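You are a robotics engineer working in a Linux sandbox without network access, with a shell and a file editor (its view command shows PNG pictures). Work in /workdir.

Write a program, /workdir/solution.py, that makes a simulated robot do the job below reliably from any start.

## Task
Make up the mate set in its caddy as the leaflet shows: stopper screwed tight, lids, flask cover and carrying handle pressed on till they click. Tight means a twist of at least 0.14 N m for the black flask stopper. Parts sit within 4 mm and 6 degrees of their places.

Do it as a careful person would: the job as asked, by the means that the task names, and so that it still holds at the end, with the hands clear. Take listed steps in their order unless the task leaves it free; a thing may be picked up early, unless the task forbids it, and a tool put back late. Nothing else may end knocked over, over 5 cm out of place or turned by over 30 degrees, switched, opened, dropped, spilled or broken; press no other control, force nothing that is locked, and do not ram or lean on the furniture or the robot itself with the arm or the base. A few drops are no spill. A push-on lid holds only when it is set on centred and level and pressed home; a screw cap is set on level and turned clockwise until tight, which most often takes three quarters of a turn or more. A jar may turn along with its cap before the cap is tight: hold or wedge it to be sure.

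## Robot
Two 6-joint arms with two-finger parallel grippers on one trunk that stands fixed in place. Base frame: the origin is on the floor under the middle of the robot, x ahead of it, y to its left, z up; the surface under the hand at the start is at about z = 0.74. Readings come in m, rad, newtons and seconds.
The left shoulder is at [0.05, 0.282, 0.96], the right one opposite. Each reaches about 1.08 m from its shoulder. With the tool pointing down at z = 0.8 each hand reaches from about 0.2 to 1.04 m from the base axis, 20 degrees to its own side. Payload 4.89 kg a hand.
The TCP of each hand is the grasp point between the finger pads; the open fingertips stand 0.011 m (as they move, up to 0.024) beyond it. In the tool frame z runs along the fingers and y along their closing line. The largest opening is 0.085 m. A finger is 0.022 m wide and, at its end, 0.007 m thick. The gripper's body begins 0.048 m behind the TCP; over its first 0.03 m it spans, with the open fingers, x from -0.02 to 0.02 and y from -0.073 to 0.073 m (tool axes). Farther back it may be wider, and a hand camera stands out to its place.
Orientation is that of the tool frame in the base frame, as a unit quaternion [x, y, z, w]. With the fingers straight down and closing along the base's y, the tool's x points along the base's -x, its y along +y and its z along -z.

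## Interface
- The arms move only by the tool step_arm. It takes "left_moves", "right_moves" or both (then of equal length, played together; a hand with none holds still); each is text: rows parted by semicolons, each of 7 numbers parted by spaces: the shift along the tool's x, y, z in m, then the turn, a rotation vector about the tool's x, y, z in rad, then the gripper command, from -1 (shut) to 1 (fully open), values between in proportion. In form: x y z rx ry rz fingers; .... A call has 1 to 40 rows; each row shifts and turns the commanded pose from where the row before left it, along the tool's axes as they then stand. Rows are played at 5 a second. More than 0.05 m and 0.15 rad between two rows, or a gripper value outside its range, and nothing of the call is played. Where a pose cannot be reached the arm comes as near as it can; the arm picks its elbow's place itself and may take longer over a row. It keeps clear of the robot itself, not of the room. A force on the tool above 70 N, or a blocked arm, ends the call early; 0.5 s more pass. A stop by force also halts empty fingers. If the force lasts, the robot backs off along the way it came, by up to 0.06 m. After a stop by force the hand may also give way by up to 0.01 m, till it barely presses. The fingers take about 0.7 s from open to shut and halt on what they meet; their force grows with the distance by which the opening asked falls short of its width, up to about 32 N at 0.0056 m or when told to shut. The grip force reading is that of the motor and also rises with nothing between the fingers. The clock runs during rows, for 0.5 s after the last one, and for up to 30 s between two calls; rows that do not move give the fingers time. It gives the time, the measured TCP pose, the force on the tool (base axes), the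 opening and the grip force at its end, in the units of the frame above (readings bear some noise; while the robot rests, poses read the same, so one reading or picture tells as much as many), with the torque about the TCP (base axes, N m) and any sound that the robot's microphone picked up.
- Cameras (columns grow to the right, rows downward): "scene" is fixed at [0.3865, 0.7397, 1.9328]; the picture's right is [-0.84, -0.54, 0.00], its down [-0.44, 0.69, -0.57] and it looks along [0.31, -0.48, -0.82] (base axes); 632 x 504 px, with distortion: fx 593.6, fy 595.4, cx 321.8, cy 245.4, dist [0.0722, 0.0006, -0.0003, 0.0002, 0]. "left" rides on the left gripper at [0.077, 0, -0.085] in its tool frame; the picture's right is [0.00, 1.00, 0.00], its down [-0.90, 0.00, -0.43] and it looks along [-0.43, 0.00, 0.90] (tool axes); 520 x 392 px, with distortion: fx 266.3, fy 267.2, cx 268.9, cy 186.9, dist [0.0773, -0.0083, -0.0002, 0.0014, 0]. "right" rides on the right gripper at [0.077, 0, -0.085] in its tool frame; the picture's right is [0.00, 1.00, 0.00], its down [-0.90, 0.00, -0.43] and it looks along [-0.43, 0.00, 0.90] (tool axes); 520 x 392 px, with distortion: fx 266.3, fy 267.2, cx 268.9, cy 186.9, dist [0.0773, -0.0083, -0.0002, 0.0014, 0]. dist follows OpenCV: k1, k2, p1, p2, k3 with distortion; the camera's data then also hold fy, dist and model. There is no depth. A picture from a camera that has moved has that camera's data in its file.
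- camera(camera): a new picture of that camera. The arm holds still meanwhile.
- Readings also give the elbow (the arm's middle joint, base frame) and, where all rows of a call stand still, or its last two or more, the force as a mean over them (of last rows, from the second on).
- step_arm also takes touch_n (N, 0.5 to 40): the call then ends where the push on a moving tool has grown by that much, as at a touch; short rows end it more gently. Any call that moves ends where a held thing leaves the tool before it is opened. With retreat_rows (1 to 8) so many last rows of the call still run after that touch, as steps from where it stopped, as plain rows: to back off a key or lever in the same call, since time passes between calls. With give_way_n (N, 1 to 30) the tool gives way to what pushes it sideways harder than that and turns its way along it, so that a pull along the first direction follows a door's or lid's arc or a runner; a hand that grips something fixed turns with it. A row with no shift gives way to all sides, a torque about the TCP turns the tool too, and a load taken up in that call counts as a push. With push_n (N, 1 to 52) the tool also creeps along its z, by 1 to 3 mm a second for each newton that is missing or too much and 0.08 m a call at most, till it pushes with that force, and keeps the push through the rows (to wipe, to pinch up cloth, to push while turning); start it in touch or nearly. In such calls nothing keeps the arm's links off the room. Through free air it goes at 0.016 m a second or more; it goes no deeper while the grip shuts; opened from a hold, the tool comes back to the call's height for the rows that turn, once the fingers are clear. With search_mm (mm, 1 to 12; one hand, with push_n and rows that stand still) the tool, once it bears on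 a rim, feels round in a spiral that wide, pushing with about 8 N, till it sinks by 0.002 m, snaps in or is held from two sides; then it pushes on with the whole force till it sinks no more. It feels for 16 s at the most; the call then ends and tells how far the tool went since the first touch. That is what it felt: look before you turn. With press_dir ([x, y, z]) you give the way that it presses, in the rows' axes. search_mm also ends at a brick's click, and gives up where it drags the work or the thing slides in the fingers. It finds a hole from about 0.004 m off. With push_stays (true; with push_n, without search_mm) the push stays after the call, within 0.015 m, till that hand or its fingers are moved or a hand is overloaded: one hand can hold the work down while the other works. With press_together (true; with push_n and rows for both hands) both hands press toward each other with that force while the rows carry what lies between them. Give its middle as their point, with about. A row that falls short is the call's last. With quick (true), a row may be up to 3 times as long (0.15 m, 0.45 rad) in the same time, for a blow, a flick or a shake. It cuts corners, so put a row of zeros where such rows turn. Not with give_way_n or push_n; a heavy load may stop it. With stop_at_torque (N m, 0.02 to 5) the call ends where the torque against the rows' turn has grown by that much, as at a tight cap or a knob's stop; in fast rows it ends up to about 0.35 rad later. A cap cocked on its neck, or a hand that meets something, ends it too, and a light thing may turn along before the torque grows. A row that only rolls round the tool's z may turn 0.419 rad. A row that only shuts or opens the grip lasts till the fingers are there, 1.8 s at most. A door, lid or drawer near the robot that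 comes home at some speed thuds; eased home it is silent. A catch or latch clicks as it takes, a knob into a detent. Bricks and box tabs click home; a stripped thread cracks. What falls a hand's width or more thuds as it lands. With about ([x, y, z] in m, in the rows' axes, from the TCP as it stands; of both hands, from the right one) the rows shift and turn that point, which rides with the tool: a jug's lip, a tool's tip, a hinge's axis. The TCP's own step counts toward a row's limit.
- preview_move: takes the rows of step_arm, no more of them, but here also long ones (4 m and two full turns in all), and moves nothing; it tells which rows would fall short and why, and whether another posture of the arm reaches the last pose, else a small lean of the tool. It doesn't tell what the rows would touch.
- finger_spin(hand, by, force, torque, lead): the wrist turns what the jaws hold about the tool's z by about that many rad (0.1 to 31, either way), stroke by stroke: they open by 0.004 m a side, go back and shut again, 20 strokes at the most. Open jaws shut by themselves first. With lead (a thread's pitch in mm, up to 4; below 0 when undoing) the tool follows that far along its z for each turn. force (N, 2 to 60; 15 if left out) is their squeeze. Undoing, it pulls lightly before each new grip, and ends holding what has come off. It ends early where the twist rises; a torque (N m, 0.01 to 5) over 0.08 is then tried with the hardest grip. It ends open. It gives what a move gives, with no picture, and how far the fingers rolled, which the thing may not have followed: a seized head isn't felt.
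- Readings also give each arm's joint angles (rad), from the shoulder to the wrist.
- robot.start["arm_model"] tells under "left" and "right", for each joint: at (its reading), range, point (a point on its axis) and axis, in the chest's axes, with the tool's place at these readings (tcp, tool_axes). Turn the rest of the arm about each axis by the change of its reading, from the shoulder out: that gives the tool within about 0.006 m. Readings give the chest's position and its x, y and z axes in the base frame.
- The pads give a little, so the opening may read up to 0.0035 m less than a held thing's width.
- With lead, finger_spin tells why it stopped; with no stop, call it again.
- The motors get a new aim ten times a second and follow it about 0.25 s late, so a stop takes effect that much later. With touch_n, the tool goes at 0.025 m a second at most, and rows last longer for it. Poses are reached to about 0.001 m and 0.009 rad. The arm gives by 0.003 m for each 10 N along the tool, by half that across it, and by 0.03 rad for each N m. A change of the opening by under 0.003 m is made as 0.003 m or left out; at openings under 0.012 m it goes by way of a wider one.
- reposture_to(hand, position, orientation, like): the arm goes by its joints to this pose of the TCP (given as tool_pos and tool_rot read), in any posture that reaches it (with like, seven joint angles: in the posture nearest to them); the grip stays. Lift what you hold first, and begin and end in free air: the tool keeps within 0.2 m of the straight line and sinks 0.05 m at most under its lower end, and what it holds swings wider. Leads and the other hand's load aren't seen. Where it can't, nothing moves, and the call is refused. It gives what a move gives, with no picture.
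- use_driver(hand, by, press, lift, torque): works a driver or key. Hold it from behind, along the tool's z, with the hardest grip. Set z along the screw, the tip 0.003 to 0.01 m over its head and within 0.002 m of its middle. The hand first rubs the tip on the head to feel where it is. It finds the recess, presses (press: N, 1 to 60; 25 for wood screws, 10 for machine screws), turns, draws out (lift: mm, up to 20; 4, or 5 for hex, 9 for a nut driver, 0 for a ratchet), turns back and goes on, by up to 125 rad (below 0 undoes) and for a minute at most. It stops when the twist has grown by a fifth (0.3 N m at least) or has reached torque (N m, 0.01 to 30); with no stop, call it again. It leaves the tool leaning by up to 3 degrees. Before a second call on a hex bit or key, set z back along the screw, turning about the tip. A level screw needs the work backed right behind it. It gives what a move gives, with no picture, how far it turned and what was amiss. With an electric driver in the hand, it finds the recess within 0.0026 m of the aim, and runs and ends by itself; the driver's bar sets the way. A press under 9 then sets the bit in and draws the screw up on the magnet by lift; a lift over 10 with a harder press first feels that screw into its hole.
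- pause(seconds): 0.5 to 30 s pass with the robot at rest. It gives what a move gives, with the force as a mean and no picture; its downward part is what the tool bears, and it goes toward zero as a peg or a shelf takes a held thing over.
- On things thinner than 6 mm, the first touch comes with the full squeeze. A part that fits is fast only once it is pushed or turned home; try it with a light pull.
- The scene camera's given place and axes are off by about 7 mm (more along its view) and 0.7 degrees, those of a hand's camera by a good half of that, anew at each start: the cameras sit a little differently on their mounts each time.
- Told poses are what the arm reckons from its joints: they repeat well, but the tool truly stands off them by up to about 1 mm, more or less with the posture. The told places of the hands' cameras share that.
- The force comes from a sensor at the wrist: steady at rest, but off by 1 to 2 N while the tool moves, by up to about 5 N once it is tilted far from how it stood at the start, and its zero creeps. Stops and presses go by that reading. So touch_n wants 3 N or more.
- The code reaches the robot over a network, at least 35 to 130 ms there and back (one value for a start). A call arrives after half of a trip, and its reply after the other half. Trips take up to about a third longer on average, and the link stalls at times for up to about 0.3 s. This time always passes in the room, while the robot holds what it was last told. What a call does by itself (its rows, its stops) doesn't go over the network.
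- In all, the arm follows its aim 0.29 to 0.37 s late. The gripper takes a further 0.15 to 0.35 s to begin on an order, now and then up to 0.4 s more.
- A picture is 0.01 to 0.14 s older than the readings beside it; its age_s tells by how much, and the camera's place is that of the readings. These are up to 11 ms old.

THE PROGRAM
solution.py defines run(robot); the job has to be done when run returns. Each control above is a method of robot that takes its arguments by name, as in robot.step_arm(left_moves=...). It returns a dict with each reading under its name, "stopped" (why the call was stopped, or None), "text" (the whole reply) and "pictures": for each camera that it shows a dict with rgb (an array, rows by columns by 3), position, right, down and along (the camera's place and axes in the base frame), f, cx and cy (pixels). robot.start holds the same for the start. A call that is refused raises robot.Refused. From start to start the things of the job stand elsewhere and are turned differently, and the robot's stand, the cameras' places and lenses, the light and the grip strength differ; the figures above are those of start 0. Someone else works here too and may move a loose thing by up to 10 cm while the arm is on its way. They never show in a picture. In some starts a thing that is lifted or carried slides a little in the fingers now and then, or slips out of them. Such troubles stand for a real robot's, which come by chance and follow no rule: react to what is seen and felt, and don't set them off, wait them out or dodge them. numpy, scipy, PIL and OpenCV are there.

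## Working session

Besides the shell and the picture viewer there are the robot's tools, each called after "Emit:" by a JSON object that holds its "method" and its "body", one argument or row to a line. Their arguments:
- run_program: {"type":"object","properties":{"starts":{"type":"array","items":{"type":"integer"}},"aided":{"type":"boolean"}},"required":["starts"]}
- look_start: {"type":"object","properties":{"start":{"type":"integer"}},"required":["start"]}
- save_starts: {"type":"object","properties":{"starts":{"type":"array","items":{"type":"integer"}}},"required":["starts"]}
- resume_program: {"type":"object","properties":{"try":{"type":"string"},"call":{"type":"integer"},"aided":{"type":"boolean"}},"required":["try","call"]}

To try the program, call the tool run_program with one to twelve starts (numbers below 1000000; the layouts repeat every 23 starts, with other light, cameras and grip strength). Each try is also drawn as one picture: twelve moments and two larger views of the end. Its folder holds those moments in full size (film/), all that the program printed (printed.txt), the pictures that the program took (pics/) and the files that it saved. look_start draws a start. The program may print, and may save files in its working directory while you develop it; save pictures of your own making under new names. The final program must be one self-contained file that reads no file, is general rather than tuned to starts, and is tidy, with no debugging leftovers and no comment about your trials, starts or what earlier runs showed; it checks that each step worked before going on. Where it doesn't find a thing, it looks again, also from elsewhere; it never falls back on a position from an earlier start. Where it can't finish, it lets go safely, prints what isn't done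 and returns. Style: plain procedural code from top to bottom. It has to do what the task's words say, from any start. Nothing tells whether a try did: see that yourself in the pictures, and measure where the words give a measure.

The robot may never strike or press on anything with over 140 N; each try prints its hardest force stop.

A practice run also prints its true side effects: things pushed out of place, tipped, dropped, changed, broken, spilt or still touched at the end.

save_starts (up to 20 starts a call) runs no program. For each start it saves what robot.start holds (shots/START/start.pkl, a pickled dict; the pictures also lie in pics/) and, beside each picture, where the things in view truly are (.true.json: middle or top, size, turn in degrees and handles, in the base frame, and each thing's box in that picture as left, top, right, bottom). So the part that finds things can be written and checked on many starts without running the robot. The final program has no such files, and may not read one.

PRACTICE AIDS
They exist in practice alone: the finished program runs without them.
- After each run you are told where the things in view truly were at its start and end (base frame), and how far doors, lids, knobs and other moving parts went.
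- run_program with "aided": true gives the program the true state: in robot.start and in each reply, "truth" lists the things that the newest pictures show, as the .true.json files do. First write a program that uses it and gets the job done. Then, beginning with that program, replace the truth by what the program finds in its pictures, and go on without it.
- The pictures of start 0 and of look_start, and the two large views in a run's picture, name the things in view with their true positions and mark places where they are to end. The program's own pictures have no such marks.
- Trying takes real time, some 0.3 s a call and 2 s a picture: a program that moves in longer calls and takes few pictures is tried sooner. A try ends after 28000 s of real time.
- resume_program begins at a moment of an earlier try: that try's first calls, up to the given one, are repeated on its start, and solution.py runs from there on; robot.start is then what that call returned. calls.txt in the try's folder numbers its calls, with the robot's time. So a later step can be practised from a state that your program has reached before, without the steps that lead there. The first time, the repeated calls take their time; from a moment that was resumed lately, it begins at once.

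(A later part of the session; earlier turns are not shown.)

```bash
cd /workdir; c() { sed -n "$2p" runs/023_start$1/log.txt | grep -v "^#.*pic\|packed" | grep "$4" | cut -c1-${3:-140}; echo ......; }; c 80 1,420 150 "green tin\|TROUBLE\|width\|stop "; grep "stopper" runs/023_start79/log.txt | head -12 | cut -c1-140; grep -n "^#.*pic" runs/023_start79/log.txt | sed -n 1,400p | awk -F'[:# ]' '$1>298 && $1<312 {print $3}' | tr '\n' ' '; sed -n 808,822p runs/023_start80/log.txt | grep pic
```

```text
  green tin [1080.8 -169.5  767.5] y-10 T90 n228 e60 w55 c97
width 9.2 9.0
#42 t134 step l {'touch_n': 5} F [0.5 0.  0.1] M [13. 23.  7.] w8.9 stop 12: touch
width 18.1 17.6
#59 t180 step r {'touch_n': 5} F [-0.3 -0.3  2. ] M [ 3. -4. -1.] w17.5 stop 11: touch
width 68.9 68.6
#79 t219 step l {'touch_n': 5} F [-0.1  0.3  1.6] M [-6.  1.  2.] w68.9 stop 17: touch
width 68.9 68.6
#99 t253 step l {'touch_n': 5} F [0.6 0.6 1. ] M [-10.   5.   0.] w68.9 stop 17: touch
width 68.9 68.6
#119 t286 step l {'touch_n': 5} F [-0.1  0.4  1.9] M [-3. -4.  0.] w68.9 stop 5: touch
#122 t288 step l {'touch_n': 5} F [-0.5  0.4  1.5] M [-4. -9.  0.] w68.9 stop 3: touch
#124 t290 step l {'touch_n': 5} F [1.  0.4 1.7] M [-9. 12.  0.] w68.9 stop 4: touch
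#126 t295 step l {'touch_n': 5} F [0.7 0.4 1.7] M [-5. 14.  0.] w68.9 stop 16: touch
==== green tin call 130 t 300
  inspect green tin [-0.1 -1.8 -0. ] [-0.  -0.  -0.6] n250 e38 w40 c97
     rest green tin [1080.7 -171.3  767.6] est-true [ 4.7 -1.3 -1.4] T90/90
plan green tin right pitch 140 lean 52/52 roll 5/-67 open 79/79 room 1.8/7.4 to [850.  107.  767.6]
  near green tin [0.4 1.  0.1] [0. 0. 2.] n55 e47 w49 c96
  near green tin [ 0.1 -0.   0.1] [0.  0.  0.2] n96 e39 w44 c97
TROUBLE the fingers did not get hold of the green tin
  near green tin [-0.6  0.6 -0.1] [-0.  -0.  -1.7] n222 e59 w55 c97
  green tin [1080.5 -169.7  767.5] y-11 T90 n222 e59 w55 c97
==== green tin call 174 t 411
  inspect green tin [-0.  -1.7 -0. ] [ 0.   0.  -0.3] n255 e41 w40 c97
     rest green tin [1080.5 -171.3  767.6] est-true [ 4.5 -1.3 -1.4] T90/90
TROUBLE there is no way to grip the green tin
  near green tin [-0.3  2.6  0. ] [-0.  -0.   0.8] n278 e46 w38 c93
  green tin [1080.2 -168.7  767.6] y-13 T90 n278 e46 w38 c93
==== green tin call 211 t 506
  inspect green tin [ 0.6 -2.6 -0. ] [ 0.   0.  -0.4] n255 e44 w44 c96
     rest green tin [1080.9 -171.3  767.6] est-true [ 4.9 -1.3 -1.4] T90/90
TROUBLE there is no way to grip the green tin
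  near green tin [-0.1  2.1  0. ] [0.  0.  1.3] n274 e48 w41 c95
  green tin [1080.7 -169.2  767.6] y173 T90 n274 e48 w41 c95
==== green tin call 248 t 602
  inspect green tin [-0.  -3.1 -0. ] [-0. -0. -3.] n254 e41 w38 c97
     rest green tin [1080.7 -172.3  767.6] est-true [ 4.7 -2.3 -1.4] T90/90
plan green tin right pitch 140 lean 52/52 roll 6/-67 open 79/79 room 1.8/7.4 to [850.  107.  767.6]
  near green tin [0.3 0.3 0. ] [0. 0. 1.] n55 e38 w43 c96
TROUBLE the green tin is not where it should be
  near green tin [-0.   2.7 -0. ] [-0.  -0.   1.6] n223 e57 w50 c97
  green tin [1080.7 -169.6  767.6] y-10 T90 n223 e57 w50 c97
==== green tin call 286 t 703
  inspect green tin [-0.4 -1.9 -0. ] [ 0.   0.  -0.7] n257 e40 w41 c96
......
  stopper [637.3 284.3 761.7] y-1 T170 n191 e46 w44 c80
==== stopper call 243 t 544
  inspect stopper [ 0.2  0.2 -5.8] [167.3 -54.6 -19.6] n206 e47 w45 c83
     rest stopper [637.4 284.4 755.9] est-true [-3.6 -0.6 -4.1] T11/90
plan stopper left pitch 0 lean 11/0 roll 7/0 open 64/64 room 12.2/8.5 to [772.5  59.5 882.9]
  near stopper [-0.1 -0.   0. ] [-0.1  0.1 -0. ] n66 e49 w43 c78
  near stopper [-0.1 -0.4  0.1] [-0.2 -0.2  0.4] n146 e40 w35 c84
TROUBLE the fingers did not get hold of the stopper
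  near stopper [-0.7  0.  -0.2] [-0.2 -0.   0.2] n173 e47 w40 c79
  stopper [636.6 284.4 755.7] y-34 T12 n173 e47 w40 c79
==== stopper call 285 t 643
  inspect stopper [3.9 0.6 4.2] [ 105.3  -41.4 -115.1] n219 e62 w59 c81
243 246 248 250 253 #646 pic left
#649 pic left
#652 pic left
```

```bash
cd /workdir/dev; wc -l p*.py; ls ../runs | tail -20
```

```text
   87 p1_geom.py
  133 p2_shape.py
   86 p3_parts.py
  256 p4_arm.py
  249 p5_see.py
  232 p6_find.py
  247 p7_track.py
  218 p8_plan.py
  440 p9_job.py
   15 pic.py
   17 pk.py
 1980 total
019_start80
019_start89
020_start23
021_start23
022_start23
022_start35
022_start44
022_start45
022_start51
022_start71
022_start75
022_start88
023_start27
023_start30
023_start49
023_start54
023_start55
023_start70
023_start79
023_start80
```

```bash
cd /workdir/dev; cat p9_job.py
```

```text
# ---------------------------------------------------------------- handling

PECKS = [(0, 0), (0, 1), (0, -1), (1.3, 0), (-1.3, 0), (1.4, 1.8), (-1.4, -1.8), (1.4, -1.8), (-1.4, 1.8), (0, 3), (0, -3)]


def let_go(robot, hand, opening):
    """Opens the fingers and draws them back."""
    arm = arms[hand]
    if arm['held']:
        world[arm['held']], arm['held'] = arm['at'] @ arm['hold'], None
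    set_fingers(robot, hand, opening)
    glide(robot, hand, arm['at'] @ pose(-Z * STANDOFF), 0.02)


def close_on(robot, hand, name, tool, width, opening):
    """Comes to a grip (a tool pose in the thing's axes), looking on the way, and shuts the fingers there."""
    arm = arms[hand]
    set_fingers(robot, hand, opening)
    travel(robot, hand, world[name] @ tool @ pose(-Z * STANDOFF))
    views = [look(robot, hand)]
    expect(name, views)
    glide(robot, hand, world[name] @ tool @ pose(-Z * (STANDOFF - 0.01)))
    if not glide(robot, hand, world[name] @ tool, touch_n=6) and confirm(name, views + [look(robot, hand)]):
        set_fingers(robot, hand, 0)
        log('width', arm['width'] * 1000, width * 1000)  # DEV
        if abs(arm['width'] - width) < 0.004:
            return
    let_go(robot, hand, opening)
    raise Trouble('the fingers did not get hold of the %s' % name)


def take(robot, plan):
    """Grips a thing as planned and lifts it."""
    hand, name = plan['hand'], plan['name']
    arm = arms[hand]
    dev_plan(plan)  # DEV
    park(robot, other(hand))
    failed_grips.append((name, plan['grip']))
    close_on(robot, hand, name, plan['take'], plan['width'], plan['opening'])
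    off = difference(world.pop(name) @ plan['take'], arm['at'])
    log('grip off', off * 1000)  # DEV
    arm.update(held=name, hold=inverse(plan['grip'] @ nudge(off * [1, 0, 1, 0, 1, 0])), span=plan['width'])
    glide(robot, hand, pose(Z * LIFT) @ arm['at'], 0.02)
    confirm_load(hand, [look(robot, hand)])
    failed_grips.pop()


def stance_at(hand, goal):
    """The twin of the goal at which the held thing is best left, and the opening with which to leave it; or None."""
    arm = arms[hand]
    _, room, tool, opening = best_stance(hand, arm['held'], goal, inverse(arm['hold']), arm['span'])
    return (tool @ arm['hold'], opening) if room > -0.001 else None


def above(hand, seat):
    """How high the held thing stands over its seat."""
    return (arms[hand]['at'] @ arms[hand]['hold'])[2, 3] - seat[2, 3]


def review_load(robot, hand):
    """Looks whether the held thing has moved in the fingers; a doubtful look changes nothing."""
    with contextlib.suppress(Trouble):
        confirm_load(hand, [look(robot, hand)])


def put_aside(robot, hand, goals=()):
    """Sets the held thing down on the table: at one of the goals, at another resting place, or else just as it hangs."""
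    arm, name = arms[hand], arms[hand]['held']
    park(robot, other(hand))
    now = arm['at'] @ arm['hold']
    for goal in [*goals, *resting_poses(name, now), *free_poses(name, pose(axes=now[:3, :3]), now[:3, 3], 6)]:
        goal, opening = stance_at(hand, goal) or (None, None)
        if opening and route(hand, pose(Z * 0.03) @ goal @ inverse(arm['hold'])):
            break
    else:
        raise Trouble('there is no place to set the %s down' % name)
    travel(robot, hand, pose(Z * 0.03) @ goal @ inverse(arm['hold']))
    review_load(robot, hand)
    glide(robot, hand, pose(Z * 0.025) @ goal @ inverse(arm['hold']))
    glide(robot, hand, pose(-Z * 0.008) @ goal @ inverse(arm['hold']), 0.003, touch_n=5)
    log('down', above(hand, goal) * 1000)  # DEV
    let_go(robot, hand, opening)
    world[name] = pose(-Z * headroom(name, goal).min()) @ goal
    if not confirm(name, [look(robot, hand)]):
        inspect(robot, name)


def vantage(hand, hover, seat, host):
    """A tool pose near hover from which the camera sees most of the host round the seat, past the load."""
    shifts = [compass(a) * out + Z * up for up in (0, 0.03, 0.07) for out in (0.035, 0.06) for a in circle(8)]
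    tools = np.array([pose(shift) @ hover for shift in shifts if seat[0, 3] + shift[0] > table_edge() + 0.045])
    gaps, merits = clearance(hand, tools, arms[hand]['width'], load_of(hand)), []
    for T, gap in zip(tools, gaps):
        view = taken_from(arms[hand]['view'], T)
        points = edge_marks(view, MODELS[host], world[host], {**world, **view['loads']})[0]
        near = np.exp(-0.5 * (np.linalg.norm(points - seat[:3, 3], axis=1) / 0.06) ** 2)
        merits.append((near / np.linalg.norm(points - camera_of(view)[:3, 3], axis=1)).sum() * np.clip(gap / 0.012, -1, 1))
    return tools[np.argmax(merits)]


def press(robot, hand, force, rows=5):
    down = (arms[hand]['at'][:3, :3].T @ -Z).tolist()
    play(robot, hand, [np.zeros(6)] * rows, push_n=force, press_dir=down)


def feel_in(robot, hand, seat):
    """Lowers the held part onto its seat and pecks round where it meets a rim; raises it again if it does not go in."""
    arm, name = arms[hand], arms[hand]['held']
    entry, caught = np.array(STEPS[name][2:4]) * MM
    height = entry + 0.003
    for x, y in PECKS:
        aim = seat @ pose([x * MM, y * MM, 0]) @ inverse(arm['hold'])
        glide(robot, hand, pose(Z * (height + 0.003)) @ aim)
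        glide(robot, hand, pose(-Z * 0.005) @ aim, 0.003, touch_n=5)
        if above(hand, seat) > caught and x == y == 0:
            review_load(robot, hand)
        height = above(hand, seat)
        log('touch', (x, y), height * 1000, difference(seat, arm['at'] @ arm['hold']) * 1000)  # DEV
        if height < caught:
            return
    glide(robot, hand, pose(Z * (entry + 0.02 - height)) @ arm['at'], 0.02)
    raise Trouble('the %s does not go in' % name)


def line_up(robot, hand, seat, watched):
    """Carries the held part over its seat, looks at both, and returns the seat as it truly stands.

    If watched, the other hand does the looking. It also does where the hand lies level and cannot see the foot of its load.
    """
    arm, name = arms[hand], arms[hand]['held']
    host, entry = STEPS[name][0], STEPS[name][2] * MM
    local, hover = inverse(world[host]) @ seat, pose(Z * (entry + 0.02)) @ seat @ inverse(arm['hold'])
    watched = watched or angle(hover[:3, 2], -Z) > 1.2
    watched = watched or DEV.get('watch')  # DEV
    park(robot, other(hand))
    travel(robot, hand, hover if watched else vantage(hand, hover, seat, host))
    views = look_round(robot, other(hand), name, arm['at'] @ arm['hold']) if watched else [look(robot, hand)]
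    confirm_load(hand, views)
    if host != 'caddy':
        confirm('caddy', views)
    expect(host, views)
    seat = world[host] @ local
    park(robot, other(hand))
    travel(robot, hand, pose(Z * (entry + 0.02)) @ seat @ inverse(arm['hold']))
    if not watched:
        glide(robot, hand, pose(Z * (entry + 0.012)) @ seat @ inverse(arm['hold']))
        confirm_load(hand, [look(robot, hand)])
    dev_truth_host(host)  # DEV
    return seat


def insert(robot, hand, watched):
    """Feels the held part in, presses it home, lets go and looks again."""
    arm, name = arms[hand], arms[hand]['held']
    host, at, _, _, _, forces = STEPS[name]
    seat, opening = stance_at(hand, seat_of(name)) or (None, None)
    if seat is None:
        raise Trouble('the %s cannot be put in as it is held' % name)
    seat = line_up(robot, hand, seat, watched)
    arm['clicked'] = False
    feel_in(robot, hand, seat)
    for force in forces:
        if not arm['clicked']:
            press(robot, hand, force)
            log('pressed', force, above(hand, seat) * 1000)  # DEV
    if arm['clicked'] if name in CLICKING else name in SNUG and abs(above(hand, seat)) < 0.0022:
        done.add(name)
    let_go(robot, hand, opening)
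    world[name], packed[name] = seat, (host, pose(np.array(at) * MM))
    if name != 'stopper':
        check_seated(name, look(robot, hand))


def true_up(robot, top, vessel):
    """Where a vessel stands off the middle of its cell, lifts it a little by its top part and sets it there."""
    for _ in range(2):
        shift = (seat_of(vessel) - world[top])[:3, 3] * [1, 1, 0]
        log('off centre', shift[:2] * 1000)  # DEV
        plan = np.linalg.norm(shift) > 0.0022 and plan_move(top, world[top], [world[top]], 30)
        if not plan:
            return
        hand = plan['hand']
        park(robot, other(hand))
        close_on(robot, hand, top, plan['take'], plan['width'], plan['opening'])
        goal = pose(shift) @ world[top] @ plan['take']
        glide(robot, hand, pose(Z * 0.004) @ arms[hand]['at'], 0.002)
        glide(robot, hand, pose(Z * 0.004) @ goal, 0.002)
        glide(robot, hand, goal, 0.002, touch_n=6)
        let_go(robot, hand, plan['opening'])
        world[top] = pose(shift) @ world[top]
        check_seated(top, look(robot, hand))


def press_from_above(robot, name):
    """Presses a part with the tips of the shut fingers, till it clicks or is level with its seat."""
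    top = facing(Z * (MODELS[name]['hull'][:, 2].max() + 0.012 + fingertip(0)), 0)
    stances = {hand: best_stance(hand, name, levelled(name, world[name]), top, 0) for hand in HANDS}
    hand = max(HANDS, key=lambda hand: stances[hand][0])
    arm, (_, room, tool, _) = arms[hand], stances[hand]
    if room < 0.002:
        raise Trouble('there is no way to press on the %s' % name)
    park(robot, other(hand))
    set_fingers(robot, hand, 0)
    travel(robot, hand, pose(Z * 0.03) @ tool)
    arm['clicked'] = False
    glide(robot, hand, pose(-Z * 0.02) @ tool, 0.005, touch_n=5)
    press(robot, hand, 32, 10)
    height = arm['at'][2, 3] - tool[2, 3] + 0.012
    log('pressed from above', height * 1000)  # DEV
    if arm['clicked'] or name in SNUG and height < 0.003:
        done.add(name)
    glide(robot, hand, pose(Z * STANDOFF) @ arm['at'], 0.02)
    set_fingers(robot, hand, WIDEST)
    check_seated(name, look(robot, hand))
    if name not in done:
        raise Trouble('the %s does not go home' % name)


def turn_stopper(robot, hand, top, span):
    """Turns the stopper in strokes of that span from the pose top, till it is snug, and then on in small steps."""
    arm, snug = arms[hand], False
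    for _ in range(int(20 / span) + 3):
        set_fingers(robot, hand, 0)
        if abs(arm['width'] - 0.04) > 0.004:
            del packed['stopper']
            raise Trouble('the fingers did not get hold of the stopper')
        if snug:
            for _ in range(12):
                play(robot, hand, [np.r_[0, 0, 0, 0, 0, 0.07]] + [np.zeros(6)] * 2)
                log('twist', arm['twist'] * 100)  # DEV
                if arm['twist'] > 2.5 * TIGHT:
                    break
            if arm['twist'] > 1.5 * TIGHT:
                return
        rolls = [] if snug else [np.r_[0, 0, 0, 0, 0, span / 30]] * 30
        snug = bool(rolls and play(robot, hand, rolls, push_n=5, stop_at_torque=TIGHT)['stopped']) or arm['twist'] > TIGHT
        set_fingers(robot, hand, 0.056)
        play(robot, hand, steps_along(sweep(hand, arm['at'], top, 0.047)))
    raise Trouble('the stopper does not get tight')


def screw_tight(robot):
    """One hand holds the flask while the other screws the stopper in."""
    helper, tool, stroke = plan_screwing()
    worker, flask = other(helper), world['flask']
    log('screw', helper, tool[:3, 3] * 1000, tool[:3, 2] * 100, len(stroke))  # DEV
    park(robot, worker)
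    close_on(robot, helper, 'flask', inverse(flask) @ tool, 0.0552, 0.075)
    world['flask'] = flask
    try:
        set_fingers(robot, worker, 0.056)
        travel(robot, worker, stroke[0] @ pose(-Z * STANDOFF))
        expect('flask', [look(robot, worker)])
        dev_truth_host('flask')  # DEV
        top = pose((world['flask'] - flask)[:3, 3] * [1, 1, 0]) @ stroke[0]
        glide(robot, worker, top @ pose(-Z * 0.03))
        if glide(robot, worker, top, touch_n=6):
            del packed['stopper']
            raise Trouble('the fingers met something at the stopper')
        turn_stopper(robot, worker, top, (len(stroke) - 1) * np.pi / 12)
        packed['stopper'] = ('flask', pose(Z * 0.129))
        world['stopper'] = world['flask'] @ packed['stopper'][1]
    finally:
        let_go(robot, worker, 0.056)
        look(robot, worker)  # DEV
        dev_twist()  # DEV
        park(robot, worker)
        let_go(robot, helper, 0.075)


# ---------------------------------------------------------------- the job

TIGHT = 0.14
CLICKING = ('red lid', 'green lid', 'cover', 'handle')
SNUG = (*DIVIDERS, *POURERS)
TOPS = {'mate': 'mate', 'red lid': 'red tin', 'green lid': 'green tin', 'cover': 'flask'}
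STEPS = {   # part: what it goes on and where; heights over that at which it enters and is surely in (mm); steepest grip; pushes
    'divider 1': ('caddy', (-68, 0, 8), 38, 30, 30, [14]),
    'divider 2': ('caddy', (0, 0, 8), 38, 30, 30, [14]),
    'divider 3': ('caddy', (68, 0, 8), 38, 30, 30, [14]),
    'green tin': ('caddy', (-34, 0, 8), 66, 6, 60, [6]),
    'red tin': ('caddy', (34, 0, 8), 66, 6, 60, [6]),
    'mate': ('caddy', (102, 0, 8), 66, 6, 60, [6]),
    'flask': ('caddy', (-102, 0, 8), 66, 6, 60, [6]),
    'stopper': ('flask', (0, 0, 134.5), 8, 3, 30, []),
    'pourer 1': ('green tin', (0, 0, 69), 7, 4, 20, [18]),
    'pourer 2': ('red tin', (0, 0, 69), 7, 4, 20, [18]),
    'red lid': ('red tin', (0, 0, 64.5), 31, 6, 20, [12, 18, 24]),
    'green lid': ('green tin', (0, 0, 64.5), 31, 6, 20, [12, 18, 24]),
    'cover': ('flask', (0, 0, 126), 31, 6, 20, [12, 18, 24]),
    'straw': ('caddy', (-68, -50, 6), 50, 15, 40, [5]),
    'brush': ('caddy', (68, -50, 6), 50, 15, 40, [5]),
    'handle': ('caddy', (0, 0, 18), 28, 20, 20, [12, 18, 24])}


def holder(name):
    return next((hand for hand in HANDS if arms[hand]['held'] == name), None)


def seat_of(name):
    return world[STEPS[name][0]] @ pose(np.array(STEPS[name][1]) * MM)


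def seated(name):
    """Whether a part rests at its seat, as far as can be seen."""
    if name not in world:
        return False
    shift = apply(world[name], MODELS[name]['centre']) - apply(seat_of(name), MODELS[name]['centre'])
    return np.hypot(*shift[:2]) < (0.009 if name in SLENDER else 0.0055) and abs(shift[2]) < 0.008 and angle(world[name][:3, 2], Z) < 0.2


def check_seated(name, view):
    confirm('caddy', [view])
    if not confirm(name, [view]) or not seated(name):
        if name not in done:
            del packed[name]
        raise Trouble('the %s does not sit in its place' % name)


def undone():
    return [name for name in ('caddy', *STEPS) if name not in done]


def fetch(robot, name, mishaps):
    """Takes a part so that it can be put in; first changes its attitude or clears a neighbour away if need be."""
    for _ in range(6):
        world[name] = levelled(name, world[name])
        if name not in RACKS and (mishaps or name == 'stopper') or angle(world[name][:3, 2], Z) > (0.1 if name in RACKS else 0.001):
            inspect(robot, name)
        plan = plan_fetch(name) or plan_clearing(name, plan_fetch)
        if not plan:
            break
        take(robot, plan)
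        if 'direct' in plan:
            return
        put_aside(robot, plan['hand'], [plan['goal']])
    raise Trouble('there is no way to grip the %s' % name)


def make_room(robot):
    """While the caddy is still empty, brings in what would be out of reach behind it later."""
    for name in boxed_in():
        plan = plan_aside(name) or plan_clearing(name, plan_aside)
        if plan:
            take(robot, plan)
            put_aside(robot, plan['hand'], [plan['goal']])


def place_caddy(robot, mishaps):
    """Sets the caddy where both hands can work on it."""
    if not holder('caddy'):
        fetch(robot, 'caddy', mishaps)
    put_aside(robot, holder('caddy'))


def pack(robot, name, mishaps):
    """Puts one part in its place and makes it fast. One that will not go home is set on anew."""
    if holder(name) and (mishaps % 2 == 0 and name not in SLENDER or not stance_at(holder(name), seat_of(name))):
        put_aside(robot, holder(name))
    if not packed and not holder(name):
        make_room(robot)
    if not seated(name) or name in packed and name != 'stopper' and mishaps in (2, 4):
        packed.pop(name, None)
        if not holder(name):
            fetch(robot, name, mishaps)
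        insert(robot, holder(name), mishaps % 2 == 1 or mishaps > 0 and name in SLENDER)
    packed.setdefault(name, (STEPS[name][0], pose(np.array(STEPS[name][1]) * MM)))
    if name == 'stopper':
        screw_tight(robot)
    elif name in CLICKING + SNUG and name not in done:
        press_from_above(robot, name)
    done.add(name)
    if name in TOPS:
        true_up(robot, name, TOPS[name])
    dev_truth(name)  # DEV


def recover(robot, number):
    """After a mishap: feels whether the loads are still there, and looks at the whole table again."""
    for hand in HANDS:
        name, arms[hand]['held'] = arms[hand]['held'], None
        if name:
            set_fingers(robot, hand, 0)
            arms[hand]['held'] = name if arms[hand]['width'] > 0.003 else None
        glide(robot, hand, raised(hand, arms[hand]['at'], min(arms[hand]['at'][2, 3] + 0.05, 1.1)), 0.02)
    look_again(robot, number)


def work(robot):
    """Takes the steps in their order. After a mishap it looks round and tries again; at the end it looks round once more."""
    mishaps, shaken, checked = collections.Counter(), False, False
    while True:
        name = (undone() + ['set'])[0]
        if name == 'set' and checked:
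            return
        try:
            if shaken or name == 'set':
                recover(robot, mishaps[name] // 2 + (name in missing() and mishaps[name] == 0))
                shaken, checked = False, name == 'set'
                continue
            dev_checkpoint(name)  # DEV
            for hand in HANDS:
                if arms[hand]['held'] not in (None, name):
                    put_aside(robot, hand)
            if name in missing():
                raise Trouble('the %s is not to be seen' % name)
            if name == 'caddy':
                place_caddy(robot, mishaps[name])
            else:
                pack(robot, name, mishaps[name])
            done.add(name)
        except (Trouble, robot.Refused) as trouble:
            log('TROUBLE', trouble)  # DEV
            mishaps[name], shaken = mishaps[name] + 1, True
            if mishaps[name] > 6:
                raise Trouble(trouble)


def run(robot):
    for hand, side in zip(HANDS, BOTH):
        arms[hand] = dict(side=side, base=np.array(robot.start['chest position']) + [0.06, 0.42 * side, 0], grip=1.0,
                          offset=np.zeros(3), held=None, hold=None, clicked=False, camera=CAMERA, white=np.full(3, 160.0))
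    note_readings(robot.start, HANDS)
    learn_room(robot)
    finish(robot)


def finish(robot):
    try:
        work(robot)
    except Trouble as trouble:
        print('Stopped: %s.' % trouble)
    for hand in HANDS:
        with contextlib.suppress(Trouble, robot.Refused):
            if arms[hand]['held']:
                put_aside(robot, hand)
            park(robot, hand)
    print('Not done: %s.' % ', '.join(undone()) if undone() else 'The set is made up.')
```

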